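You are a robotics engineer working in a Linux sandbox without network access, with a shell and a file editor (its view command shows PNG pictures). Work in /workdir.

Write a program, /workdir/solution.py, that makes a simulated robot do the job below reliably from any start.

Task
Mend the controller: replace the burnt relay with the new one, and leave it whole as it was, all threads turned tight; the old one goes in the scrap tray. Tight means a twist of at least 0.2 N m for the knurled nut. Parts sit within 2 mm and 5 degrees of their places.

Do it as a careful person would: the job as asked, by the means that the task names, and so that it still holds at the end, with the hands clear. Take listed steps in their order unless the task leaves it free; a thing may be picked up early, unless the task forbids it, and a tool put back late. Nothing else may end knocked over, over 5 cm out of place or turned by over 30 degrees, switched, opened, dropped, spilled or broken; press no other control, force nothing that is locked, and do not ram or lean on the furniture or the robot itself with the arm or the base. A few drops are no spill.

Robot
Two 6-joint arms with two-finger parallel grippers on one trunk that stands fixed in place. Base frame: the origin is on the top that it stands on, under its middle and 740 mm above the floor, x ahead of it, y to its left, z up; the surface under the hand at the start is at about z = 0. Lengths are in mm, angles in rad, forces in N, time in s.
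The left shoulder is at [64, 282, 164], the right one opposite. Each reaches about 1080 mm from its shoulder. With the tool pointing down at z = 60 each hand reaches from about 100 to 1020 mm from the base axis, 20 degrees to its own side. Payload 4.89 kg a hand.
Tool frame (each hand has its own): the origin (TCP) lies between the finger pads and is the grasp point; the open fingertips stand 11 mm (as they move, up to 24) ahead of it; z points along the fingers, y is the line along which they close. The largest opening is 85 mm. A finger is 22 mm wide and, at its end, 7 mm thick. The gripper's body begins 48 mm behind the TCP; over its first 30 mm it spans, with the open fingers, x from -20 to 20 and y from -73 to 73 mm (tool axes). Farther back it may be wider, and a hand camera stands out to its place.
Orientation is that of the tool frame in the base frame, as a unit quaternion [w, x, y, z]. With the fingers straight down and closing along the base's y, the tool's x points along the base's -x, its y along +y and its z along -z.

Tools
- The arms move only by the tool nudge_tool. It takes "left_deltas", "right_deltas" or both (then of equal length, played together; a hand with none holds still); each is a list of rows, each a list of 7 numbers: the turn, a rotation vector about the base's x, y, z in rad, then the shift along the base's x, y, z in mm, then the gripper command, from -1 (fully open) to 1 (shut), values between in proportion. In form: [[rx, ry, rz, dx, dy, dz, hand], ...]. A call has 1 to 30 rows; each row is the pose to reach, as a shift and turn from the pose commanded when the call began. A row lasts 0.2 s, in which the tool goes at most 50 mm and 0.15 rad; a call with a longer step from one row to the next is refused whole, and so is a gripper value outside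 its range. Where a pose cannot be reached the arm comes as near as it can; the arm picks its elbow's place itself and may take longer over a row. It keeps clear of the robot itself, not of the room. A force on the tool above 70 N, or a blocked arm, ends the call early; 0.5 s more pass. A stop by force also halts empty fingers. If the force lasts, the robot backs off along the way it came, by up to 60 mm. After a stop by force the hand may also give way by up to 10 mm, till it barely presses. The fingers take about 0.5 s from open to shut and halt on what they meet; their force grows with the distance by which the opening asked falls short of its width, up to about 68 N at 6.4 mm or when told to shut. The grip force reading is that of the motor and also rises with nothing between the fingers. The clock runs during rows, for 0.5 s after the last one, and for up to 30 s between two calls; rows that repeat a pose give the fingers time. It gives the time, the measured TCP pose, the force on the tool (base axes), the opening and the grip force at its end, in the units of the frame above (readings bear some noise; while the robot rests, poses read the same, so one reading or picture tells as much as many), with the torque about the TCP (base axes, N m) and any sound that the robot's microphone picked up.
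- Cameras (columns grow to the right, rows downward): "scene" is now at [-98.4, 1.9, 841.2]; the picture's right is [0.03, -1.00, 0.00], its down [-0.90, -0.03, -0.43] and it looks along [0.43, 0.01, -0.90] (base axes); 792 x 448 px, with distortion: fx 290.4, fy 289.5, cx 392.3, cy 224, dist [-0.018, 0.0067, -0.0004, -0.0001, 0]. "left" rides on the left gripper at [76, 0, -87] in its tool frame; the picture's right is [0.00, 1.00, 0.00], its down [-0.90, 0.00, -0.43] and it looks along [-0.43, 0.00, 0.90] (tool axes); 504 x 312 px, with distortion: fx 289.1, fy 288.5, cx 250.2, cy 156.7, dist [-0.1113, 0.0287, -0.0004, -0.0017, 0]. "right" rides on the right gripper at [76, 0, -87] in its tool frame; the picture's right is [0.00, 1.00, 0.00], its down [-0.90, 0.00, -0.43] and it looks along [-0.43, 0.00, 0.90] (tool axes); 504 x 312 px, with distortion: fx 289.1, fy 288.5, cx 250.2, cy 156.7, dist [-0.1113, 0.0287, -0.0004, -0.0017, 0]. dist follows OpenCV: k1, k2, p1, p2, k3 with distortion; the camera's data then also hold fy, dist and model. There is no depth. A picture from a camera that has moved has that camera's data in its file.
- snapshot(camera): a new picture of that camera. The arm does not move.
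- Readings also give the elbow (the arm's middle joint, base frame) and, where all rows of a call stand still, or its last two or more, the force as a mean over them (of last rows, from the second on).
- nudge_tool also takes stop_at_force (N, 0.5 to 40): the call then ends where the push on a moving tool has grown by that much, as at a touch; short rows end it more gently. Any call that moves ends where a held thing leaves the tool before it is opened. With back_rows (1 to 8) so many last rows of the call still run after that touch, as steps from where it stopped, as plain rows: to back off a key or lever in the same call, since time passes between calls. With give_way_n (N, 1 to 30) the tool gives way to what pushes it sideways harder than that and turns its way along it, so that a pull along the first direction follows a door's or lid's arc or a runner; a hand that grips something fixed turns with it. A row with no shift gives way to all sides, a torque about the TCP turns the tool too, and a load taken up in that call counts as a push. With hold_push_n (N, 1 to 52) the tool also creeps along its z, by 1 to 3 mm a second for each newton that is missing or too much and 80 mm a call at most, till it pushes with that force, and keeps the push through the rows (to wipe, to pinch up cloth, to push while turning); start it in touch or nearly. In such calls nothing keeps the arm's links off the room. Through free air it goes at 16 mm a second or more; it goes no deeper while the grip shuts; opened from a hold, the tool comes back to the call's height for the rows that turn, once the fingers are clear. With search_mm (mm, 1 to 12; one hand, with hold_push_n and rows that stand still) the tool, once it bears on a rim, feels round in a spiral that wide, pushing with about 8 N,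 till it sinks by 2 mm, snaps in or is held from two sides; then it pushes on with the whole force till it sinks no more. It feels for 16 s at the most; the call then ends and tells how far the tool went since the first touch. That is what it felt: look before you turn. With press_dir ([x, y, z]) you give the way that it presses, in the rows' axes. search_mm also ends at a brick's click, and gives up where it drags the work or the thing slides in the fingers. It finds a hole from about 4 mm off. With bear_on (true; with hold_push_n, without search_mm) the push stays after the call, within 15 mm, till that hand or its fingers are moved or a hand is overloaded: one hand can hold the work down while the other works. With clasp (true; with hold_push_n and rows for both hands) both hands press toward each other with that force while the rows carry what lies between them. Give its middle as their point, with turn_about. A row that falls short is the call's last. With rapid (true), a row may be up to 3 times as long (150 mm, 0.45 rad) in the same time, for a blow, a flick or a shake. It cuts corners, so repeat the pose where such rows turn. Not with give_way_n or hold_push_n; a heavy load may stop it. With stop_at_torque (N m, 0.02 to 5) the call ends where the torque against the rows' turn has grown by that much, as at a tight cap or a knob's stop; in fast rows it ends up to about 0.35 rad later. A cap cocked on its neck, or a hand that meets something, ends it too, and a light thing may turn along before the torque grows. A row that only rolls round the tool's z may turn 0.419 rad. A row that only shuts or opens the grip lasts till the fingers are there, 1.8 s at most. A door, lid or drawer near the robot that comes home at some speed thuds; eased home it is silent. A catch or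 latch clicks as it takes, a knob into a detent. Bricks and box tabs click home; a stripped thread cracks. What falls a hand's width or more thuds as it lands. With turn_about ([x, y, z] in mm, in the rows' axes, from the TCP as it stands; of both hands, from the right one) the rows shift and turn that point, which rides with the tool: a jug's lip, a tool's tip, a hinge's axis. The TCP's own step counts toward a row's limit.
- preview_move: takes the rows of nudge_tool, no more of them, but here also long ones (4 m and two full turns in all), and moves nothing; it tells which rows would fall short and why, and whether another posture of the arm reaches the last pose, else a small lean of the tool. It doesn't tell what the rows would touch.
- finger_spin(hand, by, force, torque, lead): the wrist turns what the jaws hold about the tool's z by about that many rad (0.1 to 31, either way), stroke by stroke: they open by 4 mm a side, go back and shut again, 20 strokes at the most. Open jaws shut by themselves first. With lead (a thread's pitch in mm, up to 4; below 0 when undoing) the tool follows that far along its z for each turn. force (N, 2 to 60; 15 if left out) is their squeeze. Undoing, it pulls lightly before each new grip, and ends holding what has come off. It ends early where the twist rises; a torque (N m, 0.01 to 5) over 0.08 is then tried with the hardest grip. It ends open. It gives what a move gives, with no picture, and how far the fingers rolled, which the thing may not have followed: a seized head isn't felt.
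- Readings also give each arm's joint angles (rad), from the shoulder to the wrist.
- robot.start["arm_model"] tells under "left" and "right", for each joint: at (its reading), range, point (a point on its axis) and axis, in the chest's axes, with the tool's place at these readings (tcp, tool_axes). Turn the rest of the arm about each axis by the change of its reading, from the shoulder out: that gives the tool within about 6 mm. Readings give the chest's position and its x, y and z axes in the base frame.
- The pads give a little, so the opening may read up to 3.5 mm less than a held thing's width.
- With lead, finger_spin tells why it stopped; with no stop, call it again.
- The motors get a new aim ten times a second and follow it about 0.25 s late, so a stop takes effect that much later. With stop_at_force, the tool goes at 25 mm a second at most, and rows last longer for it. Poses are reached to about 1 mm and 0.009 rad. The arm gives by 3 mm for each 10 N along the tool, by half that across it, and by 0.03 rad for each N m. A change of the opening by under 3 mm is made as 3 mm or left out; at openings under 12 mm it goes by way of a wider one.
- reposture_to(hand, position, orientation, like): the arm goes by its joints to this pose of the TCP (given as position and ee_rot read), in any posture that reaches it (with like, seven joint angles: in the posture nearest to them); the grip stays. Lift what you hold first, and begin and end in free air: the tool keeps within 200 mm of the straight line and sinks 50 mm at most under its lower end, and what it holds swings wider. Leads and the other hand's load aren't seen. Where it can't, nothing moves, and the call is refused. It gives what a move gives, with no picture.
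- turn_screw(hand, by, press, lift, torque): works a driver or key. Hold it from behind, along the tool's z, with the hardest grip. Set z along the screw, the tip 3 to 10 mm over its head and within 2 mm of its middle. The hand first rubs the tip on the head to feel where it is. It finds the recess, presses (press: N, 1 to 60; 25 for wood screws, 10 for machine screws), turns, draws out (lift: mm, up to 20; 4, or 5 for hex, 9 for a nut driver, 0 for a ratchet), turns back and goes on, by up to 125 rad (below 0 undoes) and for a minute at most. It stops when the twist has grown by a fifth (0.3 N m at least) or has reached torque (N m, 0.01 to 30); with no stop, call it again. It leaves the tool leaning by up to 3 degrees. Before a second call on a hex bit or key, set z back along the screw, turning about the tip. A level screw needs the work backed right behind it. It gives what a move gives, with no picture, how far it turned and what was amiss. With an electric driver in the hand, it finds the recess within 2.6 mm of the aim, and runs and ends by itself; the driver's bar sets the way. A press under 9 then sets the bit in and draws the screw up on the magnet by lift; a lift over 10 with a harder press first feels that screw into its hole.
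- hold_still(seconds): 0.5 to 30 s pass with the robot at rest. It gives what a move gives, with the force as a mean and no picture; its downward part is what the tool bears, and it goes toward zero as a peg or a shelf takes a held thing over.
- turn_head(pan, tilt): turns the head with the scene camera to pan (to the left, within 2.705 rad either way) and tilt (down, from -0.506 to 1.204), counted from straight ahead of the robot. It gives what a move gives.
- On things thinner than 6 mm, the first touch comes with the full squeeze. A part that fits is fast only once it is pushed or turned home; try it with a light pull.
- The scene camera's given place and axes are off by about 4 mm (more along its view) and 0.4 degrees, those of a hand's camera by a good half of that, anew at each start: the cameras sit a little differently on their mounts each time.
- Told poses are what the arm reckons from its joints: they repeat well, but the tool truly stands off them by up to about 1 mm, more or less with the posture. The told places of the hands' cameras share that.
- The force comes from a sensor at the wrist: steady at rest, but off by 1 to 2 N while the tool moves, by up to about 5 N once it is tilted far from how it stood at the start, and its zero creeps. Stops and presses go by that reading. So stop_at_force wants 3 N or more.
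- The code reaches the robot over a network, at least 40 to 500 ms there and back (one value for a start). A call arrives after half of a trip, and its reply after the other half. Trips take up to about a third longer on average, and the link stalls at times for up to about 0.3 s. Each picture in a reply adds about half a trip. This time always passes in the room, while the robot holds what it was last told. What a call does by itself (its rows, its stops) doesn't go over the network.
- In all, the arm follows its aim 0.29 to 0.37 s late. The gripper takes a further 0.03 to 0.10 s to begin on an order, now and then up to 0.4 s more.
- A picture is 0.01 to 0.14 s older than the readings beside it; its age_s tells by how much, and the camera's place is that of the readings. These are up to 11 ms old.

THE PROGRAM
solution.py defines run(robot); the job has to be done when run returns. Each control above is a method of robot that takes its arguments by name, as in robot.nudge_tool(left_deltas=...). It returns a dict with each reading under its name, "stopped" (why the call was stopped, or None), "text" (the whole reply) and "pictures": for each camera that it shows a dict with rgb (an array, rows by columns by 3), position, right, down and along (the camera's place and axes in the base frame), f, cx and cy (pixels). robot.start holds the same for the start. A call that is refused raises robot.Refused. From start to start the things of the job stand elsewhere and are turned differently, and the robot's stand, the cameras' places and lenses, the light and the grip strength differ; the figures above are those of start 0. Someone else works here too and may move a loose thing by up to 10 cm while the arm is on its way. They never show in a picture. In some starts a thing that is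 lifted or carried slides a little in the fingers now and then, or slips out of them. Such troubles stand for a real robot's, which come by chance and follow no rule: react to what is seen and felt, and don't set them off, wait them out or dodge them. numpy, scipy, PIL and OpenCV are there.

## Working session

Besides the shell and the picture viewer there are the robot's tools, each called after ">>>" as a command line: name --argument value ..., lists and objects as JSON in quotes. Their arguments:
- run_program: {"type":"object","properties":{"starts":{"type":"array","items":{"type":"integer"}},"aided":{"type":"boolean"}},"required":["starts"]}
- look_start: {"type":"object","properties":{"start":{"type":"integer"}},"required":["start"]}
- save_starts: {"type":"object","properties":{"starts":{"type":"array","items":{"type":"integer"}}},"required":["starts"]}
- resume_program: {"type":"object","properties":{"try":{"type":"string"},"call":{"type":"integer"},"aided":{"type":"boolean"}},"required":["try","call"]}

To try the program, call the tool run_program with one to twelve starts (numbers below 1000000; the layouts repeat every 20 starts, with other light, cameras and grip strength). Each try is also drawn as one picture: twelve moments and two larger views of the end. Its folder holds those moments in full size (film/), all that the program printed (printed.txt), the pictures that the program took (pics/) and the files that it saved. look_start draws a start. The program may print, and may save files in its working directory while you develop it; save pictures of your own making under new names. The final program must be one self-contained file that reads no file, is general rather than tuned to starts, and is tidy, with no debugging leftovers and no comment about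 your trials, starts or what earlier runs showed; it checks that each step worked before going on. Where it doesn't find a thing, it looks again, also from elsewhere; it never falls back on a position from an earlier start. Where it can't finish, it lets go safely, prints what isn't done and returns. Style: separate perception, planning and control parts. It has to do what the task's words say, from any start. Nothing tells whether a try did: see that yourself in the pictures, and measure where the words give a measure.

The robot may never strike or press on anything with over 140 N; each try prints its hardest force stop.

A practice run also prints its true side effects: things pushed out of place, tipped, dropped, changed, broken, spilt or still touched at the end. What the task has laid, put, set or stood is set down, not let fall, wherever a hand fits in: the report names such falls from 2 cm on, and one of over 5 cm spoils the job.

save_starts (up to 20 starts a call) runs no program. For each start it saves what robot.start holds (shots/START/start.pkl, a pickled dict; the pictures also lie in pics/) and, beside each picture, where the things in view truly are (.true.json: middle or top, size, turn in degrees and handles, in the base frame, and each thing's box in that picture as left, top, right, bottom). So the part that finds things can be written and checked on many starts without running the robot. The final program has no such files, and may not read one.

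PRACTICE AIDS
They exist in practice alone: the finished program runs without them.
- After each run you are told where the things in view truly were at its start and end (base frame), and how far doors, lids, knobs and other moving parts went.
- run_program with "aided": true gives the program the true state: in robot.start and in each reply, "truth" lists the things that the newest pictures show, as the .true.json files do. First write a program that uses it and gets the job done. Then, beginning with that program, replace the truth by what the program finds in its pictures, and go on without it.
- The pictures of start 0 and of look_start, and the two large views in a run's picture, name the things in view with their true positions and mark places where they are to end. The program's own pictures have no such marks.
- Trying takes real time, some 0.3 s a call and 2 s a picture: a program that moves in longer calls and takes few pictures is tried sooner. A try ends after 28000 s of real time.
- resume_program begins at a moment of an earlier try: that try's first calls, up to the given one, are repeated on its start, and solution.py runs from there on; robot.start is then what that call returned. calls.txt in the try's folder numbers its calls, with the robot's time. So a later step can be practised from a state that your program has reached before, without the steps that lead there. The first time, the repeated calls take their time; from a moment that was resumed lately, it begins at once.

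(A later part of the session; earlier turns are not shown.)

>>> run_program --starts '[47,20,52,42,6,55,56,57,58,59,61,65]' --aided true

```text
start 47: the program ran to its end; ended at 943 s after 477 calls; force stops 0; side effects: none; picture: runs/036_start47/film.png
truly, at the start (base frame, mm): finned lid middle [320.0, 110.0, 56.0], turned -90.0 degrees; new relay middle [427.0, 173.0, 14.0], turned -88.0 degrees; knurled nut middle [320.0, 182.0, 78.0], turned -90.0 degrees; knurled nut middle [320.0, 38.0, 78.0], turned -90.0 degrees; scrap tray top [374.0, -128.0, 4.0], turned -101.0 degrees; parts bin middle [640.0, -255.0, 35.0], turned -91.0 degrees; heat sink middle [610.0, -256.0, 14.0], turned -91.0 degrees; leaflet middle [613.0, 149.0, 133.0], turned -84.0 degrees; heat sink middle [669.0, -255.0, 14.0], turned -92.0 degrees; scrap tray middle [374.0, -128.0, 11.0], turned -101.0 degrees; capacitor middle [595.0, -378.0, 23.0], turned -88.0 degrees; capacitor middle [638.0, -379.0, 23.0], turned -87.0 degrees; parts bin middle [640.0, -400.0, 35.0], turned -88.0 degrees; controller base middle [320.0, 110.0, 44.0], turned -90.0 degrees; capacitor middle [597.0, -424.0, 23.0], turned -90.0 degrees; capacitor middle [640.0, -424.0, 23.0], turned -88.0 degrees
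truly, at the end (base frame, mm): finned lid middle [320.0, 110.0, 55.0], turned -90.0 degrees; knurled nut middle [320.0, 182.0, 78.0], turned -159.0 degrees; knurled nut middle [320.0, 38.0, 78.0], turned 151.0 degrees; burnt relay middle [374.0, -128.0, 21.0], turned -90.0 degrees; scrap tray top [374.0, -128.0, 4.0], turned -101.0 degrees; capacitor middle [597.0, -424.0, 23.0], turned -90.0 degrees; capacitor middle [595.0, -378.0, 23.0], turned -88.0 degrees; capacitor middle [640.0, -424.0, 23.0], turned -88.0 degrees; parts bin middle [640.0, -400.0, 35.0], turned -88.0 degrees; capacitor middle [638.0, -379.0, 23.0], turned -87.0 degrees
The relay is replaced and the controller is closed and tight.

start 20: the program ran to its end; ended at 921 s after 404 calls; force stops 0; side effects: none; picture: runs/036_start20/film.png
truly, at the start (base frame, mm): finned lid middle [270.0, 60.0, 56.0], turned -90.0 degrees; new relay middle [154.0, 68.0, 14.0], turned -125.0 degrees; knurled nut middle [270.0, 132.0, 78.0], turned -90.0 degrees; knurled nut middle [270.0, -12.0, 78.0], turned -90.0 degrees; scrap tray top [254.0, -179.0, 4.0], turned -62.0 degrees; leaflet middle [525.0, 173.0, 133.0], turned -89.0 degrees; parts bin middle [590.0, -305.0, 35.0], turned -91.0 degrees; heat sink middle [619.0, -305.0, 14.0], turned -92.0 degrees; heat sink middle [560.0, -306.0, 14.0], turned -91.0 degrees; capacitor middle [588.0, -429.0, 23.0], turned -87.0 degrees; capacitor middle [545.0, -428.0, 23.0], turned -88.0 degrees; parts bin middle [590.0, -450.0, 35.0], turned -88.0 degrees; capacitor middle [590.0, -474.0, 23.0], turned -88.0 degrees; capacitor middle [547.0, -474.0, 23.0], turned -90.0 degrees
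truly, at the end (base frame, mm): finned lid middle [269.0, 59.0, 55.0], turned -90.0 degrees; knurled nut middle [270.0, 132.0, 78.0], turned 143.0 degrees; knurled nut middle [270.0, -12.0, 78.0], turned -15.0 degrees; burnt relay middle [255.0, -179.0, 21.0], turned -90.0 degrees; scrap tray top [254.0, -179.0, 4.0], turned -62.0 degrees; capacitor middle [547.0, -474.0, 23.0], turned -90.0 degrees; capacitor middle [545.0, -428.0, 23.0], turned -88.0 degrees; capacitor middle [590.0, -474.0, 23.0], turned -88.0 degrees; parts bin middle [590.0, -450.0, 35.0], turned -88.0 degrees; capacitor middle [588.0, -429.0, 23.0], turned -87.0 degrees; heat sink middle [560.0, -306.0, 14.0], turned -91.0 degrees; parts bin middle [590.0, -305.0, 35.0], turned -91.0 degrees; heat sink middle [619.0, -305.0, 14.0], turned -92.0 degrees; leaflet middle [525.0, 173.0, 133.0], turned -89.0 degrees
The relay is replaced and the controller is closed and tight.

start 52: the program ran to its end; ended at 839 s after 430 calls; force stops 0; side effects: none; picture: runs/036_start52/film.png
truly, at the start (base frame, mm): finned lid middle [320.0, 60.0, 56.0], turned -90.0 degrees; new relay middle [347.0, 350.0, 14.0], turned -97.0 degrees; knurled nut middle [320.0, 132.0, 78.0], turned -90.0 degrees; knurled nut middle [320.0, -12.0, 78.0], turned -90.0 degrees; scrap tray top [313.0, -226.0, 4.0], turned -96.0 degrees; heat sink middle [610.0, -306.0, 14.0], turned -91.0 degrees; parts bin middle [640.0, -305.0, 35.0], turned -91.0 degrees; leaflet middle [631.0, 81.0, 133.0], turned -89.0 degrees; heat sink middle [669.0, -305.0, 14.0], turned -92.0 degrees; scrap tray middle [313.0, -226.0, 11.0], turned -96.0 degrees; capacitor middle [595.0, -428.0, 23.0], turned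 -88.0 degrees; capacitor middle [638.0, -429.0, 23.0], turned -87.0 degrees; parts bin middle [640.0, -450.0, 35.0], turned -88.0 degrees; capacitor middle [597.0, -474.0, 23.0], turned -90.0 degrees; capacitor middle [640.0, -474.0, 23.0], turned -88.0 degrees; controller base middle [320.0, 60.0, 44.0], turned -90.0 degrees
truly, at the end (base frame, mm): finned lid middle [320.0, 60.0, 55.0], turned -90.0 degrees; knurled nut middle [320.0, 132.0, 78.0], turned 162.0 degrees; knurled nut middle [320.0, -12.0, 78.0], turned -41.0 degrees; burnt relay middle [313.0, -225.0, 21.0], turned -90.0 degrees; scrap tray top [313.0, -226.0, 4.0], turned -96.0 degrees; capacitor middle [597.0, -474.0, 23.0], turned -90.0 degrees; capacitor middle [595.0, -428.0, 23.0], turned -88.0 degrees; capacitor middle [640.0, -474.0, 23.0], turned -88.0 degrees; capacitor middle [638.0, -429.0, 23.0], turned -87.0 degrees; parts bin middle [640.0, -450.0, 35.0], turned -88.0 degrees; heat sink middle [610.0, -306.0, 14.0], turned -91.0 degrees; parts bin middle [640.0, -305.0, 35.0], turned -91.0 degrees
The relay is replaced and the controller is closed and tight.

start 42: the program ran to its end; ended at 1034 s after 511 calls; force stops 0; side effects: none; picture: runs/036_start42/film.png
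truly, at the start (base frame, mm): finned lid middle [320.0, 60.0, 56.0], turned -90.0 degrees; new relay middle [226.0, 230.0, 14.0], turned -178.0 degrees; knurled nut middle [320.0, 132.0, 78.0], turned -90.0 degrees; knurled nut middle [320.0, -12.0, 78.0], turned -90.0 degrees; scrap tray top [438.0, 114.0, 4.0], turned 98.0 degrees; leaflet middle [616.0, 19.0, 133.0], turned -92.0 degrees; heat sink middle [610.0, -306.0, 14.0], turned -91.0 degrees; parts bin middle [640.0, -305.0, 35.0], turned -91.0 degrees; heat sink middle [669.0, -305.0, 14.0], turned -92.0 degrees; capacitor middle [595.0, -428.0, 23.0], turned -88.0 degrees; capacitor middle [638.0, -428.0, 23.0], turned -87.0 degrees; parts bin middle [640.0, -450.0, 35.0], turned -88.0 degrees
truly, at the end (base frame, mm): finned lid middle [320.0, 59.0, 55.0], turned -90.0 degrees; knurled nut middle [320.0, 132.0, 78.0], turned -14.0 degrees; knurled nut middle [320.0, -12.0, 78.0], turned -43.0 degrees; burnt relay middle [438.0, 115.0, 21.0], turned -90.0 degrees; scrap tray top [438.0, 114.0, 4.0], turned 98.0 degrees; capacitor middle [597.0, -474.0, 23.0], turned -90.0 degrees; capacitor middle [595.0, -428.0, 23.0], turned -88.0 degrees; capacitor middle [640.0, -473.0, 23.0], turned -88.0 degrees; capacitor middle [638.0, -428.0, 23.0], turned -87.0 degrees; parts bin middle [640.0, -450.0, 35.0], turned -88.0 degrees; heat sink middle [610.0, -306.0, 14.0], turned -91.0 degrees; parts bin middle [640.0, -305.0, 35.0], turned -91.0 degrees
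The relay is replaced and the controller is closed and tight.

start 6: the program ran to its end; ended at 822 s after 439 calls; force stops 0; side effects: none; picture: runs/036_start6/film.png
truly, at the start (base frame, mm): finned lid middle [270.0, 110.0, 56.0], turned -90.0 degrees; knurled nut middle [270.0, 182.0, 78.0], turned -90.0 degrees; knurled nut middle [270.0, 38.0, 78.0], turned -90.0 degrees; scrap tray top [339.0, -86.0, 4.0], turned -78.0 degrees; leaflet middle [554.0, 60.0, 133.0], turned -86.0 degrees; parts bin middle [590.0, -255.0, 35.0], turned -91.0 degrees; heat sink middle [560.0, -256.0, 14.0], turned -91.0 degrees; heat sink middle [619.0, -255.0, 14.0], turned -92.0 degrees; scrap tray middle [339.0, -86.0, 11.0], turned -78.0 degrees; capacitor middle [545.0, -378.0, 23.0], turned -88.0 degrees; capacitor middle [588.0, -378.0, 23.0], turned -87.0 degrees; parts bin middle [590.0, -400.0, 35.0], turned -88.0 degrees; capacitor middle [547.0, -424.0, 23.0], turned -90.0 degrees; capacitor middle [590.0, -423.0, 23.0], turned -88.0 degrees
truly, at the end (base frame, mm): finned lid middle [270.0, 111.0, 55.0], turned -90.0 degrees; knurled nut middle [270.0, 182.0, 78.0], turned -158.0 degrees; knurled nut middle [270.0, 38.0, 78.0], turned -146.0 degrees; burnt relay middle [340.0, -85.0, 21.0], turned -90.0 degrees; scrap tray top [339.0, -86.0, 4.0], turned -78.0 degrees; capacitor middle [547.0, -424.0, 23.0], turned -90.0 degrees; capacitor middle [545.0, -378.0, 23.0], turned -88.0 degrees; capacitor middle [590.0, -423.0, 23.0], turned -88.0 degrees; parts bin middle [590.0, -400.0, 35.0], turned -88.0 degrees; capacitor middle [588.0, -378.0, 23.0], turned -87.0 degrees; heat sink middle [560.0, -256.0, 14.0], turned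 -91.0 degrees
The relay is replaced and the controller is closed and tight.

start 55: the program ran to its end; ended at 885 s after 434 calls; force stops 0; side effects: none; picture: runs/036_start55/film.png
truly, at the start (base frame, mm): finned lid middle [270.0, 110.0, 56.0], turned -90.0 degrees; new relay middle [164.0, 70.0, 14.0], turned -18.0 degrees; knurled nut middle [270.0, 182.0, 78.0], turned -90.0 degrees; knurled nut middle [270.0, 38.0, 78.0], turned -90.0 degrees; scrap tray top [361.0, -173.0, 4.0], turned -123.0 degrees; leaflet middle [567.0, 112.0, 133.0], turned -93.0 degrees; parts bin middle [590.0, -255.0, 35.0], turned -91.0 degrees; heat sink middle [560.0, -256.0, 14.0], turned -91.0 degrees; heat sink middle [619.0, -255.0, 14.0], turned -92.0 degrees; scrap tray middle [361.0, -173.0, 11.0], turned -123.0 degrees; tray middle [990.0, 470.0, 71.0], turned 90.0 degrees; capacitor middle [545.0, -378.0, 23.0], turned -88.0 degrees; capacitor middle [588.0, -378.0, 23.0], turned -87.0 degrees; parts bin middle [590.0, -400.0, 35.0], turned -88.0 degrees; capacitor middle [547.0, -424.0, 23.0], turned -90.0 degrees; capacitor middle [590.0, -423.0, 23.0], turned -88.0 degrees
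truly, at the end (base frame, mm): finned lid middle [270.0, 110.0, 55.0], turned -90.0 degrees; knurled nut middle [270.0, 182.0, 78.0], turned -21.0 degrees; knurled nut middle [270.0, 38.0, 78.0], turned -65.0 degrees; burnt relay middle [364.0, -169.0, 18.0], turned 60.0 degrees; scrap tray top [361.0, -173.0, 4.0], turned -123.0 degrees; capacitor middle [547.0, -424.0, 23.0], turned -90.0 degrees; capacitor middle [545.0, -378.0, 23.0], turned -88.0 degrees; capacitor middle [590.0, -423.0, 23.0], turned -88.0 degrees; parts bin middle [590.0, -400.0, 35.0], turned -88.0 degrees; capacitor middle [588.0, -378.0, 23.0], turned -87.0 degrees; heat sink middle [560.0, -256.0, 14.0], turned -91.0 degrees
The relay is replaced and the controller is closed and tight.

start 56: the program ran to its end; ended at 918 s after 421 calls; force stops 0; side effects: none; picture: runs/036_start56/film.png
truly, at the start (base frame, mm): finned lid middle [320.0, 110.0, 56.0], turned -90.0 degrees; new relay middle [200.0, 159.0, 14.0], turned -138.0 degrees; knurled nut middle [320.0, 182.0, 78.0], turned -90.0 degrees; knurled nut middle [320.0, 38.0, 78.0], turned -90.0 degrees; scrap tray top [429.0, -94.0, 4.0], turned -81.0 degrees; heat sink middle [610.0, -256.0, 14.0], turned -91.0 degrees; parts bin middle [640.0, -255.0, 35.0], turned -91.0 degrees; scrap tray middle [429.0, -94.0, 11.0], turned -81.0 degrees; leaflet middle [620.0, 103.0, 133.0], turned -95.0 degrees; heat sink middle [669.0, -255.0, 14.0], turned -92.0 degrees; capacitor middle [595.0, -378.0, 23.0], turned -88.0 degrees; capacitor middle [638.0, -378.0, 23.0], turned -87.0 degrees; parts bin middle [640.0, -400.0, 35.0], turned -88.0 degrees; capacitor middle [597.0, -424.0, 23.0], turned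 -90.0 degrees; capacitor middle [640.0, -423.0, 23.0], turned -88.0 degrees; controller base middle [320.0, 110.0, 44.0], turned -90.0 degrees
truly, at the end (base frame, mm): finned lid middle [319.0, 110.0, 55.0], turned -90.0 degrees; knurled nut middle [320.0, 182.0, 78.0], turned 173.0 degrees; knurled nut middle [320.0, 38.0, 78.0], turned -100.0 degrees; burnt relay middle [429.0, -94.0, 21.0], turned -90.0 degrees; scrap tray top [429.0, -94.0, 4.0], turned -81.0 degrees; capacitor middle [597.0, -424.0, 23.0], turned -90.0 degrees; capacitor middle [595.0, -378.0, 23.0], turned -88.0 degrees; capacitor middle [640.0, -423.0, 23.0], turned -88.0 degrees; parts bin middle [640.0, -400.0, 35.0], turned -88.0 degrees; capacitor middle [638.0, -378.0, 23.0], turned -87.0 degrees
The relay is replaced and the controller is closed and tight.

start 57: the program ran to its end; ended at 965 s after 426 calls; force stops 0; side effects: none; picture: runs/036_start57/film.png
truly, at the start (base frame, mm): finned lid middle [320.0, 110.0, 56.0], turned -90.0 degrees; new relay middle [414.0, 236.0, 14.0], turned 144.0 degrees; knurled nut middle [320.0, 182.0, 78.0], turned -90.0 degrees; knurled nut middle [320.0, 38.0, 78.0], turned -90.0 degrees; scrap tray top [396.0, -141.0, 4.0], turned -58.0 degrees; leaflet middle [587.0, 63.0, 133.0], turned -91.0 degrees; heat sink middle [610.0, -256.0, 14.0], turned -91.0 degrees; parts bin middle [640.0, -255.0, 35.0], turned -91.0 degrees; scrap tray middle [396.0, -141.0, 11.0], turned -58.0 degrees; heat sink middle [669.0, -255.0, 14.0], turned -92.0 degrees; capacitor middle [595.0, -378.0, 23.0], turned -88.0 degrees; capacitor middle [638.0, -379.0, 23.0], turned -87.0 degrees; parts bin middle [640.0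, -400.0, 35.0], turned -88.0 degrees; capacitor middle [597.0, -424.0, 23.0], turned -90.0 degrees; capacitor middle [640.0, -424.0, 23.0], turned -88.0 degrees
truly, at the end (base frame, mm): finned lid middle [320.0, 110.0, 55.0], turned -90.0 degrees; knurled nut middle [320.0, 182.0, 78.0], turned 57.0 degrees; knurled nut middle [320.0, 38.0, 78.0], turned -33.0 degrees; burnt relay middle [397.0, -141.0, 21.0], turned -120.0 degrees; scrap tray top [396.0, -141.0, 4.0], turned -58.0 degrees; capacitor middle [597.0, -424.0, 23.0], turned -90.0 degrees; capacitor middle [595.0, -378.0, 23.0], turned -88.0 degrees; capacitor middle [640.0, -424.0, 23.0], turned -88.0 degrees; parts bin middle [640.0, -400.0, 35.0], turned -88.0 degrees; capacitor middle [638.0, -379.0, 23.0], turned -87.0 degrees
The relay is replaced and the controller is closed and tight.

start 58: the program ran to its end; ended at 779 s after 451 calls; force stops 0; side effects: none; picture: runs/036_start58/film.png
truly, at the start (base frame, mm): finned lid middle [270.0, 10.0, 56.0], turned -90.0 degrees; new relay middle [379.0, 95.0, 14.0], turned 175.0 degrees; knurled nut middle [270.0, 82.0, 78.0], turned -90.0 degrees; knurled nut middle [270.0, -62.0, 78.0], turned -90.0 degrees; scrap tray top [346.0, -263.0, 4.0], turned -63.0 degrees; leaflet middle [547.0, 73.0, 133.0], turned -87.0 degrees; heat sink middle [560.0, -356.0, 14.0], turned -91.0 degrees; parts bin middle [590.0, -355.0, 35.0], turned -91.0 degrees; heat sink middle [619.0, -355.0, 14.0], turned -92.0 degrees; scrap tray middle [346.0, -263.0, 11.0], turned -63.0 degrees; capacitor middle [545.0, -478.0, 23.0], turned -88.0 degrees; capacitor middle [588.0, -479.0, 23.0], turned -87.0 degrees; parts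 bin middle [590.0, -500.0, 35.0], turned -88.0 degrees; capacitor middle [547.0, -524.0, 23.0], turned -90.0 degrees; capacitor middle [590.0, -524.0, 23.0], turned -88.0 degrees; controller base middle [270.0, 10.0, 44.0], turned -90.0 degrees
truly, at the end (base frame, mm): finned lid middle [270.0, 10.0, 55.0], turned -90.0 degrees; knurled nut middle [270.0, 82.0, 78.0], turned 168.0 degrees; knurled nut middle [270.0, -62.0, 78.0], turned -163.0 degrees; burnt relay middle [346.0, -262.0, 21.0], turned -90.0 degrees; scrap tray top [346.0, -263.0, 4.0], turned -63.0 degrees; capacitor middle [547.0, -524.0, 23.0], turned -90.0 degrees; capacitor middle [545.0, -478.0, 23.0], turned -88.0 degrees; capacitor middle [590.0, -524.0, 23.0], turned -88.0 degrees; capacitor middle [588.0, -479.0, 23.0], turned -87.0 degrees; parts bin middle [590.0, -500.0, 35.0], turned -88.0 degrees; heat sink middle [560.0, -356.0, 14.0], turned -91.0 degrees; parts bin middle [590.0, -355.0, 35.0], turned -91.0 degrees; heat sink middle [619.0, -355.0, 14.0], turned -92.0 degrees; scrap tray middle [346.0, -263.0, 11.0], turned -63.0 degrees
The relay is replaced and the controller is closed and tight.

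start 59: the program ran to its end; ended at 758 s after 416 calls; force stops 0; side effects: none; picture: runs/036_start59/film.png
truly, at the start (base frame, mm): finned lid middle [320.0, 110.0, 56.0], turned -90.0 degrees; new relay middle [436.0, 91.0, 14.0], turned 97.0 degrees; knurled nut middle [320.0, 182.0, 78.0], turned -90.0 degrees; knurled nut middle [320.0, 38.0, 78.0], turned -90.0 degrees; scrap tray top [437.0, -113.0, 4.0], turned -86.0 degrees; leaflet middle [632.0, 59.0, 133.0], turned -92.0 degrees; scrap tray middle [437.0, -113.0, 11.0], turned -86.0 degrees; heat sink middle [610.0, -256.0, 14.0], turned -91.0 degrees; parts bin middle [640.0, -255.0, 35.0], turned -91.0 degrees; heat sink middle [669.0, -255.0, 14.0], turned -92.0 degrees; capacitor middle [595.0, -378.0, 23.0], turned -88.0 degrees; capacitor middle [638.0, -378.0, 23.0], turned -87.0 degrees; parts bin middle [640.0, -400.0, 35.0], turned -88.0 degrees; capacitor middle [597.0, -424.0, 23.0], turned -90.0 degrees; capacitor middle [640.0, -423.0, 23.0], turned -88.0 degrees; controller base middle [320.0, 110.0, 44.0], turned -90.0 degrees
truly, at the end (base frame, mm): finned lid middle [320.0, 110.0, 55.0], turned -90.0 degrees; knurled nut middle [320.0, 182.0, 78.0], turned -117.0 degrees; knurled nut middle [320.0, 38.0, 78.0], turned -34.0 degrees; burnt relay middle [437.0, -114.0, 21.0], turned -90.0 degrees; scrap tray top [437.0, -113.0, 4.0], turned -86.0 degrees; capacitor middle [597.0, -424.0, 23.0], turned -90.0 degrees; capacitor middle [595.0, -378.0, 23.0], turned -88.0 degrees; capacitor middle [640.0, -423.0, 23.0], turned -88.0 degrees; parts bin middle [640.0, -400.0, 35.0], turned -88.0 degrees; capacitor middle [638.0, -378.0, 23.0],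 turned -87.0 degrees
The relay is replaced and the controller is closed and tight.

start 61: the program ran to its end; ended at 956 s after 467 calls; force stops 0; side effects: none; picture: runs/036_start61/film.png
truly, at the start (base frame, mm): finned lid middle [270.0, 60.0, 56.0], turned -90.0 degrees; new relay middle [393.0, -4.0, 14.0], turned 10.0 degrees; knurled nut middle [270.0, 132.0, 78.0], turned -90.0 degrees; knurled nut middle [270.0, -12.0, 78.0], turned -90.0 degrees; scrap tray top [298.0, -183.0, 4.0], turned -66.0 degrees; parts bin middle [590.0, -305.0, 35.0], turned -91.0 degrees; heat sink middle [560.0, -306.0, 14.0], turned -91.0 degrees; heat sink middle [619.0, -305.0, 14.0], turned -92.0 degrees; leaflet middle [547.0, 73.0, 133.0], turned -88.0 degrees; capacitor middle [588.0, -429.0, 23.0], turned -87.0 degrees; capacitor middle [545.0, -428.0, 23.0], turned -88.0 degrees; parts bin middle [590.0, -450.0, 35.0], turned -88.0 degrees; capacitor middle [590.0, -474.0, 23.0], turned -88.0 degrees; capacitor middle [547.0, -474.0, 23.0], turned -90.0 degrees; scrap tray middle [298.0, -183.0, 11.0], turned -66.0 degrees
truly, at the end (base frame, mm): finned lid middle [270.0, 60.0, 55.0], turned -90.0 degrees; knurled nut middle [270.0, 132.0, 78.0], turned 131.0 degrees; knurled nut middle [270.0, -12.0, 78.0], turned 112.0 degrees; burnt relay middle [298.0, -182.0, 21.0], turned -90.0 degrees; scrap tray top [298.0, -183.0, 4.0], turned -66.0 degrees; capacitor middle [547.0, -474.0, 23.0], turned -90.0 degrees; capacitor middle [545.0, -428.0, 23.0], turned -88.0 degrees; capacitor middle [590.0, -474.0, 23.0], turned -88.0 degrees; parts bin middle [590.0, -450.0, 35.0], turned -88.0 degrees; capacitor middle [588.0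, -429.0, 23.0], turned -87.0 degrees; heat sink middle [560.0, -306.0, 14.0], turned -91.0 degrees; parts bin middle [590.0, -305.0, 35.0], turned -91.0 degrees; heat sink middle [619.0, -305.0, 14.0], turned -92.0 degrees
The relay is replaced and the controller is closed and tight.

start 65: the program ran to its end; ended at 843 s after 443 calls; force stops 0; side effects: none; picture: runs/036_start65/film.png
truly, at the start (base frame, mm): finned lid middle [220.0, 60.0, 56.0], turned -90.0 degrees; new relay middle [186.0, 279.0, 14.0], turned -155.0 degrees; knurled nut middle [220.0, 132.0, 78.0], turned -90.0 degrees; knurled nut middle [220.0, -12.0, 78.0], turned -90.0 degrees; scrap tray top [237.0, -203.0, 4.0], turned -80.0 degrees; leaflet middle [484.0, 146.0, 133.0], turned -92.0 degrees; parts bin middle [540.0, -305.0, 35.0], turned -91.0 degrees; heat sink middle [569.0, -305.0, 14.0], turned -92.0 degrees; heat sink middle [510.0, -306.0, 14.0], turned -91.0 degrees; tray middle [940.0, 150.0, 71.0], turned 90.0 degrees; tray middle [940.0, 420.0, 71.0], turned 90.0 degrees; capacitor middle [538.0, -428.0, 23.0], turned -87.0 degrees; capacitor middle [495.0, -428.0, 23.0], turned -88.0 degrees; parts bin middle [540.0, -450.0, 35.0], turned -88.0 degrees
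truly, at the end (base frame, mm): finned lid middle [219.0, 60.0, 55.0], turned -90.0 degrees; knurled nut middle [220.0, 132.0, 78.0], turned 158.0 degrees; knurled nut middle [220.0, -12.0, 78.0], turned -8.0 degrees; burnt relay middle [240.0, -203.0, 21.0], turned -90.0 degrees; scrap tray top [237.0, -203.0, 4.0], turned -80.0 degrees; capacitor middle [497.0, -474.0, 23.0], turned -90.0 degrees; capacitor middle [495.0, -428.0, 23.0], turned -88.0 degrees; capacitor middle [540.0, -473.0, 23.0], turned -88.0 degrees; parts bin middle [540.0, -450.0, 35.0], turned -88.0 degrees; capacitor middle [538.0, -428.0, 23.0], turned -87.0 degrees; heat sink middle [510.0, -306.0, 14.0], turned -91.0 degrees; parts bin middle [540.0, -305.0, 35.0], turned -91.0 degrees; heat sink middle [569.0, -305.0, 14.0], turned -92.0 degrees
The relay is replaced and the controller is closed and tight.
```

```bash
cd /workdir && cp -r dev/src dev/src_036; dev/S 036; cat > dev/V <<'E'
#!/bin/bash
# verification per try: last truth of relay and bar, finger_spin stop text
for d in $(ls -d /workdir/runs/$1*); do f=$d/log.txt
echo "$(basename $d) | $(grep 'T new relay' $f | tail -1 | cut -c16-60) | $(grep 'T hold-down bar' $f | tail -1| cut -c20-60) | $(grep -c 'torque asked' $f) | $(grep '^STEP' $f | tail -1 | awk '{print $5}')"; done
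E
chmod +x dev/V; dev/V 036; grep -h "torque asked" runs/036_start47/log.txt | cut -c60-300; cat runs/036_start47/printed.txt
```

```text
start6: 
start20: 
start42: a move was stopped: stopped in row 3 (right hand): held th; bar does not go over studs
start47: bar slipped @travel<put_back 195,-74,116; nut slipped @travel<start_nut<screw_on 200,125,133; fingers did not get nut
start52: fingers did not get lid; lid slipped @travel<set_aside<fetch 170,101,98
start55: old relay slipped @travel<lay_in_tray<scrap_burnt_relay 332,-72,131
start56: 
start57: a move was stopped: stopped in row 4 (right hand): held th
start58: lid slipped @travel<set_aside<take_off 270,10,230
start59: a move was stopped: stopped in row 4 (right hand): held th
start61: fingers met something on way to bar; nut slipped @travel<start_nut<screw_on 345,57,133
start65: a move was stopped: stopped in row 7 (left hand): arm was 
036_start20 | [270.0, 60.0, 41.0] -90.0 1 [24.0, 58.0] | [269.0, 60.0, 63.0] -90.0 1 [58.0, 68.0] | 2 | 15
036_start42 | [320.0, 60.0, 41.0] -90.0 0 [24.0, 58.0] | [320.0, 60.0, 63.0] -90.0 0 [58.0, 68.0] | 2 | 15
036_start47 | [320.0, 110.0, 41.0] -90.0 0 [24.0, 58.0] | [320.0, 110.0, 95.0] -90.0 0 [90.0, 100.0 | 2 | 46
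036_start52 | [320.0, 60.0, 41.0] -90.0 0 [24.0, 58.0] | [319.0, 62.0, 96.0] -90.0 1 [90.0, 102.0] | 2 | 50
036_start55 | [270.0, 110.0, 41.0] -90.0 0 [24.0, 58.0] | [270.0, 111.0, 95.0] -90.0 0 [90.0, 100.0 | 2 | 27
036_start56 | [320.0, 110.0, 42.0] -90.0 0 [25.0, 59.0] | [320.0, 109.0, 64.0] -90.0 0 [59.0, 69.0] | 2 | 26
036_start57 | [320.0, 110.0, 41.0] -90.0 0 [24.0, 58.0] | [320.0, 110.0, 63.0] -91.0 0 [58.0, 68.0] | 2 | 14
036_start58 | [270.0, 9.0, 42.0] -90.0 0 [25.0, 59.0] | [270.0, 9.0, 64.0] -90.0 0 [58.0, 69.0] | 2 | 32
036_start59 | [320.0, 110.0, 41.0] -90.0 0 [24.0, 58.0] | [320.0, 111.0, 95.0] -90.0 0 [90.0, 100.0 | 2 | 15
036_start6 | [270.0, 110.0, 42.0] -90.0 0 [25.0, 59.0] | [271.0, 111.0, 64.0] -90.0 0 [59.0, 69.0] | 2 | 42
036_start61 | [270.0, 60.0, 41.0] -90.0 0 [24.0, 58.0] | [271.0, 60.0, 63.0] -90.0 0 [58.0, 68.0] | 2 | 37
036_start65 | [220.0, 60.0, 42.0] -90.0 0 [25.0, 59.0] | [220.0, 60.0, 64.0] -90.0 0 [58.0, 69.0] | 2 | 54
 -0.8 -0.6] w 38.1 fingers rolled: 0.122 | strokes: 2 | stopped: the twist at the wrist rose to the torque asked for
 -1.  -0.1] w 38.1 fingers rolled: 0.716 | strokes: 2 | stopped: the twist at the wrist rose to the torque asked for
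The relay is replaced and the controller is closed and tight.
```

```bash
cd /workdir && for s in 42 57 59; do W=230 dev/L 036_start$s "TROUBLE a move" 3 9; echo; done; W=260 dev/L 036_start65 "TROUBLE a move" 4 6
```

```text
C 410.2 settle<base_held_down<pull_burnt_relay r [321. 43.2 44.3] e [0.3 -0.3 12.7] F [-4.3 -2.3 34.2] w 63.1 
C 412.6 settle<base_held_down<pull_burnt_relay r [321.5 43.2 44.9] e [0. 0. 0.] F [0.6 -0.2 4.9] w 61.2 stopped in row 3 (right hand): the held thing left the tool; the commanded pose is now the measured one
C 414.5 settle<base_held_down<pull_burnt_relay r [321.6 44.3 42.7] e [0.9 0.8 11.1] F [-2.3 0.3 35.8] w 66.5 
TROUBLE a move was stopped: stopped in row 3 (right hand): the held thing left the tool; the commanded pose is now the measured one
C 416.1 base_held_down<pull_burnt_relay<scrap_burnt_relay r [320.8 37.6 65.2] e [0. 0. 0.] F [0.1 0.8 -0.7] w 61.6 stopped in row 4 (right hand): the held thing left the tool; the commanded pose is now the measured one
C 418.6 base_held_down<pull_burnt_relay<scrap_burnt_relay r [319.5 -67.3 175.2] e [-0.6 -0.4 0.4] F [0.3 0.9 -0.6] w 61.6 
C 420.6 base_held_down<pull_burnt_relay<scrap_burnt_relay l [320.3 125.1 241.2] e [-0. 0.3 0.2] F [0. -2.6 -1.1] w 36.1 
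PRINT Trying again: a move was stopped: stopped in row 3 (right hand): the held thing left the tool; the commanded pose is now the measured one.
C 424.8 travel<rest<make_room_for r [430. -519.8 350.3] e [0. 0.2 0.3] F [-0.7 0.3 -0.3] w 61.6 
C 427.4 travel<measure_base<pull_burnt_relay l [320. 48.4 135.] e [-0.5 0.2 0.] F [-1.1 -1.6 -0.3] w 85.1 
P v029 left measure_base<pull_burnt_relay<scrap_burnt_relay
 fit measure_base [320.7 60.7 0.] r[0. 0. -0.2] 0.81
C 430.4 travel<pull_burnt_relay<scrap_burnt_relay l [320.6 115.5 185.1] e [-0.2 -0.3 -0.6] F [-0.6 -3.5 0.] w 36.5 

 find_gripped old relay [-1.6 -0.5 21.8] d[-0.6 -0.5 0.2]
C 472.6 settle<pull_burnt_relay<scrap_burnt_relay l [320.1 118.5 64.9] e [0. 0. 0.] F [-2. 0.6 -0.9] w 28.1 stopped in row 4 (right hand): the held thing left the tool; the commanded pose is now the measured one
C 473.9 settle<pull_burnt_relay<scrap_burnt_relay l [320.2 118.6 64.9] e [0.5 -0.1 0.5] F [-0.5 -0.3 -1.1] w 28.1 
TROUBLE a move was stopped: stopped in row 4 (right hand): the held thing left the tool; the commanded pose is now the measured one
C 475.5 set_opening<relax<base_held_down l [319.4 118.9 64.2] e [-0.3 0.2 -0.2] F [-0.7 -0.4 -0.8] w 37.7 
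C 477.8 base_held_down<pull_burnt_relay<scrap_burnt_relay r [319.9 86.8 69.] e [0.2 -0.2 -0.8] F [-0.6 -1.3 -1.7] w 63.2 
C 480.4 base_held_down<pull_burnt_relay<scrap_burnt_relay r [318.9 -16.5 174.2] e [-0.6 0.5 -0.6] F [0. -0.4 -1.4] w 63.2 
C 482.5 base_held_down<pull_burnt_relay<scrap_burnt_relay l [319.4 127.8 119.2] e [-0.4 0.2 -0.5] F [-1.1 -0.6 -1.6] w 37.7 
C 483.9 relax<back_off r [318.9 -16.2 173.] e [0.1 0.1 -1.] F [-0.5 -0.9 -0.7] w 63.2 
C 487.0 feel<back_off l [319.9 143.7 161.7] e [0.1 -0.1 -0.] F [-1.1 -0.8 -1.7] w 37.7 
PRINT Trying again: a move was stopped: stopped in row 4 (right hand): the held thing left the tool; the commanded pose is now the measured one.
C 491.6 travel<rest<make_room_for r [429.7 -519.6 349.3] e [-0.3 0.4 -0.7] F [-1.3 0.1 -0.8] w 63.2 
C 494.0 travel<measure_base<pull_burnt_relay l [319.4 98.6 134.9] e [-0.3 0.5 -0.1] F [-0.5 -0.4 -0.2] w 85.3 

C 374.6 settle<base_held_down<pull_burnt_relay r [321.5 92.6 44.4] e [1.3 0.1 12.5] F [-0.2 -3.1 31.6] w 62.8 
C 376.6 settle<base_held_down<pull_burnt_relay r [321. 93.1 44.6] e [0. 0. 0.] F [0.2 -0.4 5.2] w 62.4 stopped in row 4 (right hand): the held thing left the tool; the commanded pose is now the measured one
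C 378.1 settle<base_held_down<pull_burnt_relay r [320.6 93.2 44.2] e [0.4 0.7 12.3] F [-1.2 -0.5 36.3] w 63.2 
TROUBLE a move was stopped: stopped in row 4 (right hand): the held thing left the tool; the commanded pose is now the measured one
C 379.9 base_held_down<pull_burnt_relay<scrap_burnt_relay r [319.9 87. 64.] e [0. 0. 0.] F [0.3 0.2 0.1] w 64.0 stopped in row 4 (right hand): the held thing left the tool; the commanded pose is now the measured one
C 382.2 base_held_down<pull_burnt_relay<scrap_burnt_relay r [319.9 -17.8 175.] e [-0.6 -0.3 0.2] F [0.6 0.5 -0.2] w 64.0 
C 383.9 base_held_down<pull_burnt_relay<scrap_burnt_relay l [319.8 173.6 241.8] e [0.1 -0. 0.4] F [0.1 -0.4 -0.1] w 36.0 
PRINT Trying again: a move was stopped: stopped in row 4 (right hand): the held thing left the tool; the commanded pose is now the measured one.
C 388.0 travel<rest<make_room_for r [429.7 -520.2 350.] e [-0.3 -0.2 0.] F [0.1 0.4 0.5] w 64.0 
C 390.4 travel<measure_base<pull_burnt_relay l [319.4 96.9 135.1] e [-0.5 -0.6 0.1] F [0.3 -0.4 0.5] w 85.2 
P v033 left measure_base<pull_burnt_relay<scrap_burnt_relay
 fit measure_base [319.8 110. 0.] r[0. 0. 0.2] 0.83
C 392.8 travel<pull_burnt_relay<scrap_burnt_relay l [319.4 165.1 185.8] e [-0.1 -0.1 0.1] F [0.1 -0.9 0.2] w 36.0 

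 fit refine [219.8 -12.3 78.] r[0. 0. -0.2] 1.00
STEP inspect 826.1 cpu 54
C 828.5 travel<look_over<scrap_burnt_relay l [228.6 -146.7 170.9] e [0. 0. 0.] F [0.4 0. -1.] w 84.8 stops so far: 1 | stopped in row 7 (left hand): the arm was blocked (arm near the other arm); the commanded pose is now the measur
C 830.8 travel<look_over<scrap_burnt_relay l [222.3 -47.3 169.7] e [0.3 0.5 -0.3] F [0.2 -0.3 -0.1] w 84.8 stops so far: 1
TROUBLE a move was stopped: stopped in row 7 (left hand): the arm was blocked (arm near the other arm); the commanded pose is now the measured one
PRINT Trying again: a move was stopped: stopped in row 7 (left hand): the arm was blocked (arm near the other arm); the commanded pose is now the measured one.
C 833.9 travel<look_over<scrap_burnt_relay l [238.9 -188.4 169.6] e [-0.5 -0.2 -0.4] F [0.2 0.6 -1.4] w 84.8 stops so far: 1
P v072 left look_over<scrap_burnt_relay<inspect
C 838.2 travel<inspect l [219.5 59.4 199.7] e [-0. 0.2 -0.3] F [0.4 -0.2 -0.6] w 84.8 stops so far: 1
P v073 left inspect
 fit inspect [219.4 59.5 0.] r[0. 0. 0.1] 0.98
```

```bash
cd /workdir && W=150 dev/L 036_start57 "lower_onto<base_held_down" 0 18; echo; W=150 dev/L 036_start42 "TROUBLE the bar does not" 42 1 | grep -v "^P v"
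```

```text
C 456.1 feel<lower_onto<base_held_down r [319.7 92.8 49.5] e [0. -0.2 -0.3] F [-0.8 -1.2 -1.] w 63.2 
C 458.3 feel<lower_onto<base_held_down r [319.7 92.8 44.9] e [0. 0. 0.] F [-0.5 -0.4 -0.3] w 63.2 TOUCH
C 461.0 settle<base_held_down<pull_burnt_relay r [320.2 92.6 44.8] e [0.5 -0.2 13.2] F [-2.5 -5.2 31.6] w 62.9 
C 463.0 settle<base_held_down<pull_burnt_relay r [320.7 92.9 44.5] e [1. 0.1 15.6] F [-3.5 -5. 38.6] w 63.2 
C 465.3 settle<pull_burnt_relay<scrap_burnt_relay l [319.4 128.5 90.6] e [-0.4 -0.2 0.1] F [-0.9 -0.5 -0.9] w 35.9 
C 467.7 feel<pull_burnt_relay<scrap_burnt_relay l [319.7 118.5 64.6] e [-0. -0.2 0.2] F [-0.9 -0.7 -1.] w 35.9 
C 469.2 set_opening<close_on<pull_burnt_relay l [320. 118.7 64.8] e [0.3 0. 0.4] F [0.8 0.1 -0.9] w 28.1 
P v032 left note_load<close_on<pull_burnt_relay
 find_gripped old relay [-1.6 -0.5 21.8] d[-0.6 -0.5 0.2]
C 472.6 settle<pull_burnt_relay<scrap_burnt_relay l [320.1 118.5 64.9] e [0. 0. 0.] F [-2. 0.6 -0.9] w 28.1 stopped in row 4 (right hand): the held th
C 473.9 settle<pull_burnt_relay<scrap_burnt_relay l [320.2 118.6 64.9] e [0.5 -0.1 0.5] F [-0.5 -0.3 -1.1] w 28.1 
TROUBLE a move was stopped: stopped in row 4 (right hand): the held thing left the tool; the commanded pose is now the measured one
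C 475.5 set_opening<relax<base_held_down l [319.4 118.9 64.2] e [-0.3 0.2 -0.2] F [-0.7 -0.4 -0.8] w 37.7 
C 477.8 base_held_down<pull_burnt_relay<scrap_burnt_relay r [319.9 86.8 69.] e [0.2 -0.2 -0.8] F [-0.6 -1.3 -1.7] w 63.2 
C 480.4 base_held_down<pull_burnt_relay<scrap_burnt_relay r [318.9 -16.5 174.2] e [-0.6 0.5 -0.6] F [0. -0.4 -1.4] w 63.2 
C 482.5 base_held_down<pull_burnt_relay<scrap_burnt_relay l [319.4 127.8 119.2] e [-0.4 0.2 -0.5] F [-1.1 -0.6 -1.6] w 37.7 
C 483.9 relax<back_off r [318.9 -16.2 173.] e [0.1 0.1 -1.] F [-0.5 -0.9 -0.7] w 63.2 
C 487.0 feel<back_off l [319.9 143.7 161.7] e [0.1 -0.1 -0.] F [-1.1 -0.8 -1.7] w 37.7 
PRINT Trying again: a move was stopped: stopped in row 4 (right hand): the held thing left the tool; the commanded pose is now the measured one.

 find_carried bar d[0.1 -0. -0.2] dr[0. 0. -0.] at [319.7 62.6 91.3]
C 675.4 settle<thread_on_studs<put_back l [319. 62.2 111.8] e [0.2 0.5 -0.2] F [0.4 -1.8 -0.3] w 17.9 
C 676.8 feel<thread_on_studs<put_back l [319. 62.1 105.4] e [0.2 0.4 -0.4] F [0.8 -1. -0.7] w 17.9 
C 679.5 feel<thread_on_studs<put_back l [319. 61.7 101.9] e [0. 0. 0.] F [0.7 -2. -0.3] w 17.9 TOUCH
C 681.3 settle<thread_on_studs<put_back l [318. 62.2 111.7] e [-0.8 0.5 -0.1] F [0. -1.3 -1.2] w 17.9 
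 find_carried bar d[0. -0.2 -0.3] dr[0. 0. -0.] at [318.1 61.1 91.2]
C 683.5 settle<thread_on_studs<put_back l [319. 60.3 111.7] e [-0.5 -0.2 -0.1] F [0. -1.9 -1.5] w 17.9 
C 684.9 feel<thread_on_studs<put_back l [318.9 60.3 105.2] e [-0.6 -0.2 -0.3] F [0.5 -2.1 -0.5] w 17.9 
C 687.2 feel<thread_on_studs<put_back l [318.8 60.8 103.6] e [0. 0. 0.] F [0.6 -1.5 1.1] w 17.9 TOUCH
C 689.0 settle<thread_on_studs<put_back l [319.8 60.3 111.4] e [0.3 -0.2 -0.1] F [-0.2 -1.6 -1.5] w 17.9 
 find_carried bar d[0.1 0.1 0.1] dr[-0. 0. -0.] at [319.8 59.4 90.8]
C 691.2 settle<thread_on_studs<put_back l [321.2 59.9 111.3] e [0.5 0.1 -0.2] F [-1. -1.3 -1.7] w 17.9 
C 692.5 feel<thread_on_studs<put_back l [321.1 59.9 105.7] e [0.4 0.1 0.1] F [0.4 -1.6 -0.7] w 17.9 
C 694.3 feel<thread_on_studs<put_back l [321.2 60. 104.] e [0. 0. 0.] F [0.4 -1.6 0.2] w 17.9 TOUCH
C 696.1 settle<thread_on_studs<put_back l [320.2 59.5 111.4] e [-0.5 -0.3 -0.2] F [-0.3 -1.4 -1.8] w 17.9 
 find_carried bar d[0. 0.1 0.1] dr[-0. -0. 0.] at [320.4 58.6 90.7]
C 698.2 settle<thread_on_studs<put_back l [321.9 60.2 111.1] e [0.1 -0.1 -0.5] F [-0.2 -1.6 -1.4] w 17.9 
C 699.8 feel<thread_on_studs<put_back l [321.8 60.4 106.] e [-0. 0.1 0.3] F [0.9 -1.9 -0.9] w 17.9 
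C 702.0 feel<thread_on_studs<put_back l [321.8 60. 103.8] e [0. 0. 0.] F [0.4 -1.7 0.5] w 17.9 TOUCH
C 704.0 settle<thread_on_studs<put_back l [321.9 60.4 111.1] e [0.1 0.1 -0.6] F [0.9 -2.4 -1.1] w 17.9 
C 705.2 feel<put_back l [320.8 62.1 115.2] e [0.2 0.5 -0.5] F [0.4 -1.6 -1.5] w 17.9 
C 709.4 travel<set_aside<put_back l [189.4 81.3 47.6] e [-0.3 0.3 -0.1] F [-0.3 -1.8 -0.5] w 17.9 
 find_carried bar d[-0.2 -0.1 -0.3] dr[0. 0. -0.] at [189.5 80.2 27.2]
C 711.1 set_down<set_aside<put_back l [189.5 81.3 47.8] e [-0.3 0.2 0.1] F [-0.1 -1.5 -0.4] w 17.9 
C 712.9 feel<lower_onto<set_down l [189.9 81.1 30.4] e [0.1 -0. -0.] F [1.2 -0.9 -0.1] w 17.9 
C 715.1 feel<lower_onto<set_down l [189.7 81.5 25.9] e [0. 0. 0.] F [0.4 -1.6 -0.2] w 17.9 TOUCH
C 716.5 set_opening<release<set_down l [189.7 81.4 25.8] e [0. -0.1 -0.1] F [0.6 -2.1 -0.2] w 30.0 
C 718.5 settle<release<set_down l [190. 82.1 86.3] e [-0. 0.3 0.4] F [0.6 -1.7 -0.4] w 30.0 
C 721.1 travel<measure_base<put_back l [320.7 48.8 135.4] e [-0.1 0.2 0.4] F [-0.2 -2.2 0.] w 85.1 
 fit measure_base [320.2 60.2 0.] r[0. 0. -0.4] 0.81
TROUBLE the bar does not go over the studs
C 724.6 feel<back_off l [320.5 48.7 180.8] e [-0.3 0.1 0.8] F [0. -1.7 -1.3] w 85.1 
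```

```bash
cd /workdir && KEEP=1 W=140 dev/L 036_start42 "STEP put_back" 9 42 | grep -v "^P v"; echo ...; KEEP=1 W=140 dev/L 036_start42 "TROUBLE the bar does not" 0 34 | grep -E "find|T |thread|fit"
```

```text
C 536.0 press_home<insert<plug_in_new_relay l [320.4 60.1 65.5] e [0.1 0.2 0.1] F [-0.3 -0.6 -0.9] w 28.1 
C 537.4 set_opening<release<leave_seated l [320.3 60.1 65.5] e [0. 0.2 0.1] F [0.6 -0.5 -0.4] w 40.3 
C 539.2 settle<release<leave_seated l [320.1 60.3 126.] e [-0. 0.4 0.6] F [-0.7 -1.7 -0.6] w 40.3 
 T new relay [320.0, 60.0, 41.0] -90.0 0 [24.0, 58.0]
 fit leave_seated [320.6 60.5 45.] r[0. 0. 1.] 0.72
C 541.7 travel<measure_base<plug_in_new_relay l [320.6 49.4 135.2] e [-0.1 0.8 0.2] F [-0.1 -1.6 -0.6] w 85.1 
 fit measure_base [320.8 60.6 0.] r[0. 0. -0.2] 0.81
STEP put_back 541.7 cpu 9
C 545.3 travel<pick<fetch l [189.8 -79.3 86.4] e [-0.2 0.7 0.9] F [0.2 -1.1 -0.1] w 33.1 
 find bar [189.5 -79.9 5.] r[0. 0. -0.1]
C 548.4 settle<grasp<pick l [189.9 -78.8 48.2] e [0.4 1.1 0.7] F [0.7 -1.4 0.1] w 33.1 
C 550.5 feel<grasp<pick l [189.9 -79.2 26.] e [0.4 0.7 0.5] F [0.1 -1. 0.1] w 33.1 
C 551.9 set_opening<close_on<grasp l [189.9 -79.1 26.2] e [0.4 0.8 0.7] F [0.5 -0.9 0.4] w 17.9 
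 T hold-down bar [190.0, -80.0, 5.0] -90.0 0 [0.0, 10.0]
 find_gripped bar [-1. -0.2 21.2] d[-0.3 -0.2 0.]
C 554.0 feel<lift<pick l [189.9 -79. 37.9] e [0.4 0.9 0.4] F [0.3 -1.1 -1.7] w 17.9 
C 558.7 travel<put_back l [321.2 62.4 116.4] e [0.1 0.7 0.2] F [0.1 -1.9 -0.6] w 17.9 
 T hold-down bar [321.0, 61.0, 95.0] -90.0 0 [90.0, 100.0]
 find_carried bar d[-0.2 -0. -0.8] dr[-0. -0. 0.] at [320.9 61.1 96.]
C 560.9 settle<thread_on_studs<put_back l [321.2 62.3 116.4] e [0.1 0.4 0.2] F [0.3 -2. -0.5] w 17.9 
C 562.5 feel<thread_on_studs<put_back l [321. 61.9 106.] e [-0.1 -0. 0.6] F [0.8 -1.8 -0.1] w 17.9 
C 565.0 feel<thread_on_studs<put_back l [321.2 61.8 102.6] e [0. 0. 0.] F [0.4 -2. -1.1] w 17.9 TOUCH
C 566.8 settle<thread_on_studs<put_back l [321.7 62.4 111.3] e [0.6 0.5 -0.1] F [0.5 -1.6 -0.7] w 17.9 
 T hold-down bar [322.0, 61.0, 90.0] -90.0 0 [85.0, 95.0]
 find_carried bar d[0.2 0.1 0.2] dr[-0. -0. 0.] at [321.5 61.3 90.7]
C 569.0 settle<thread_on_studs<put_back l [321.7 62.4 111.2] e [-0.1 0.7 -0.2] F [0.5 -1.6 -0.7] w 17.9 
C 570.6 feel<thread_on_studs<put_back l [321.8 62.3 105.] e [-0. 0.6 -0.6] F [0. -1.8 -0.4] w 17.9 
C 572.9 feel<thread_on_studs<put_back l [322.1 62.3 103.5] e [0. 0. 0.] F [0.7 -2.3 0.3] w 17.9 TOUCH
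C 574.7 settle<thread_on_studs<put_back l [322.1 61.5 111.6] e [0.3 -0.2 -0.] F [0. -1.7 -0.9] w 17.9 
 T hold-down bar [322.0, 60.0, 91.0] -90.0 0 [85.0, 96.0]
 find_carried bar d[0.1 -0.1 -0.] dr[-0. 0. 0.] at [321.9 60.4 91.]
C 576.8 settle<thread_on_studs<put_back l [321.8 62.5 111.3] e [0.3 0.1 -0.3] F [0.1 -2. -2.] w 17.9 
C 578.2 feel<thread_on_studs<put_back l [321.6 62.5 105.2] e [0.1 0.1 -0.4] F [0.3 -1.3 -0.8] w 17.9 
C 580.4 feel<thread_on_studs<put_back l [321.6 62.4 103.4] e [0. 0. 0.] F [0.6 -1.9 -0.6] w 17.9 TOUCH
C 582.1 settle<thread_on_studs<put_back l [321.9 62.6 111.4] e [0.4 0.2 -0.2] F [0.3 -1.7 -1.8] w 17.9 
 T hold-down bar [322.0, 61.0, 90.0] -90.0 0 [85.0, 96.0]
 find_carried bar d[-0.1 -0.1 0.] dr[-0. -0. 0.] at [321.7 61.3 90.8]
C 584.3 settle<thread_on_studs<put_back l [320.7 62. 112.3] e [0.1 -0.6 0.7] F [0.1 -1.9 -1.4] w 17.9 
C 585.7 feel<thread_on_studs<put_back l [320.5 62.3 105.7] e [-0.1 -0.3 0.1] F [0.6 -1.4 0.] w 17.9 
C 588.1 feel<thread_on_studs<put_back l [320.5 62.5 100.8] e [-0.1 -0.1 0.2] F [0.2 -2. -0.6] w 17.9 
C 591.3 feel<thread_on_studs<put_back l [320.5 61.6 88.6] e [0. 0. 0.] F [0.9 -2.2 0.3] w 17.9 stopped in row 11 (left hand): the force on t
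C 593.7 settle<thread_on_studs<put_back l [320.4 63.7 112.2] e [-0.2 1.1 0.6] F [0.5 -1.4 -1.4] w 17.9 
 T hold-down bar [320.0, 62.0, 91.0] -90.0 3 [81.0, 101.0]
...
PRINT Trying again: the bar does not go over the studs.
 find bar [189.8 80. 5.] r[0. 0. -0.2]
 T hold-down bar [190.0, 80.0, 5.0] -90.0 0 [0.0, 10.0]
 find_gripped bar [0.1 -0. 21.] d[-0.1 -0. -0.]
P v063 left check_grip<thread_on_studs<put_back
 T hold-down bar [320.0, 60.0, 96.0] -90.0 0 [90.0, 101.0]
 find_carried bar d[-0.1 -0.3 -0.8] dr[0. -0. -0.] at [320.4 60.4 96.1]
C 742.4 settle<thread_on_studs<put_back l [320.5 60.2 116.2] e [-0.1 0.1 0.2] F [-0.4 -1.7 -0.4] w 17.9 
C 744.0 feel<thread_on_studs<put_back l [320.1 60.1 105.8] e [-0.5 0. 0.6] F [0.4 -2.3 -0.2] w 17.9 
C 746.4 feel<thread_on_studs<put_back l [320.2 60. 100.9] e [-0.4 -0.1 0.7] F [0.7 -1.2 -0.3] w 17.9 
C 749.6 feel<thread_on_studs<put_back l [320.1 59.9 84.1] e [-0.5 -0.2 3.9] F [-0.9 0.2 8.5] w 17.9 
 T hold-down bar [320.0, 60.0, 63.0] -90.0 0 [58.0, 68.0]
 fit leave_seated [320.2 60.3 63.] r[0. 0. -0.2] 0.88
 find lid [490. 359.9 24.5] r[0. 0. 29.6]
 find_gripped lid [0.4 -0.3 51.2] d[0.3 -0.3 0.]
```

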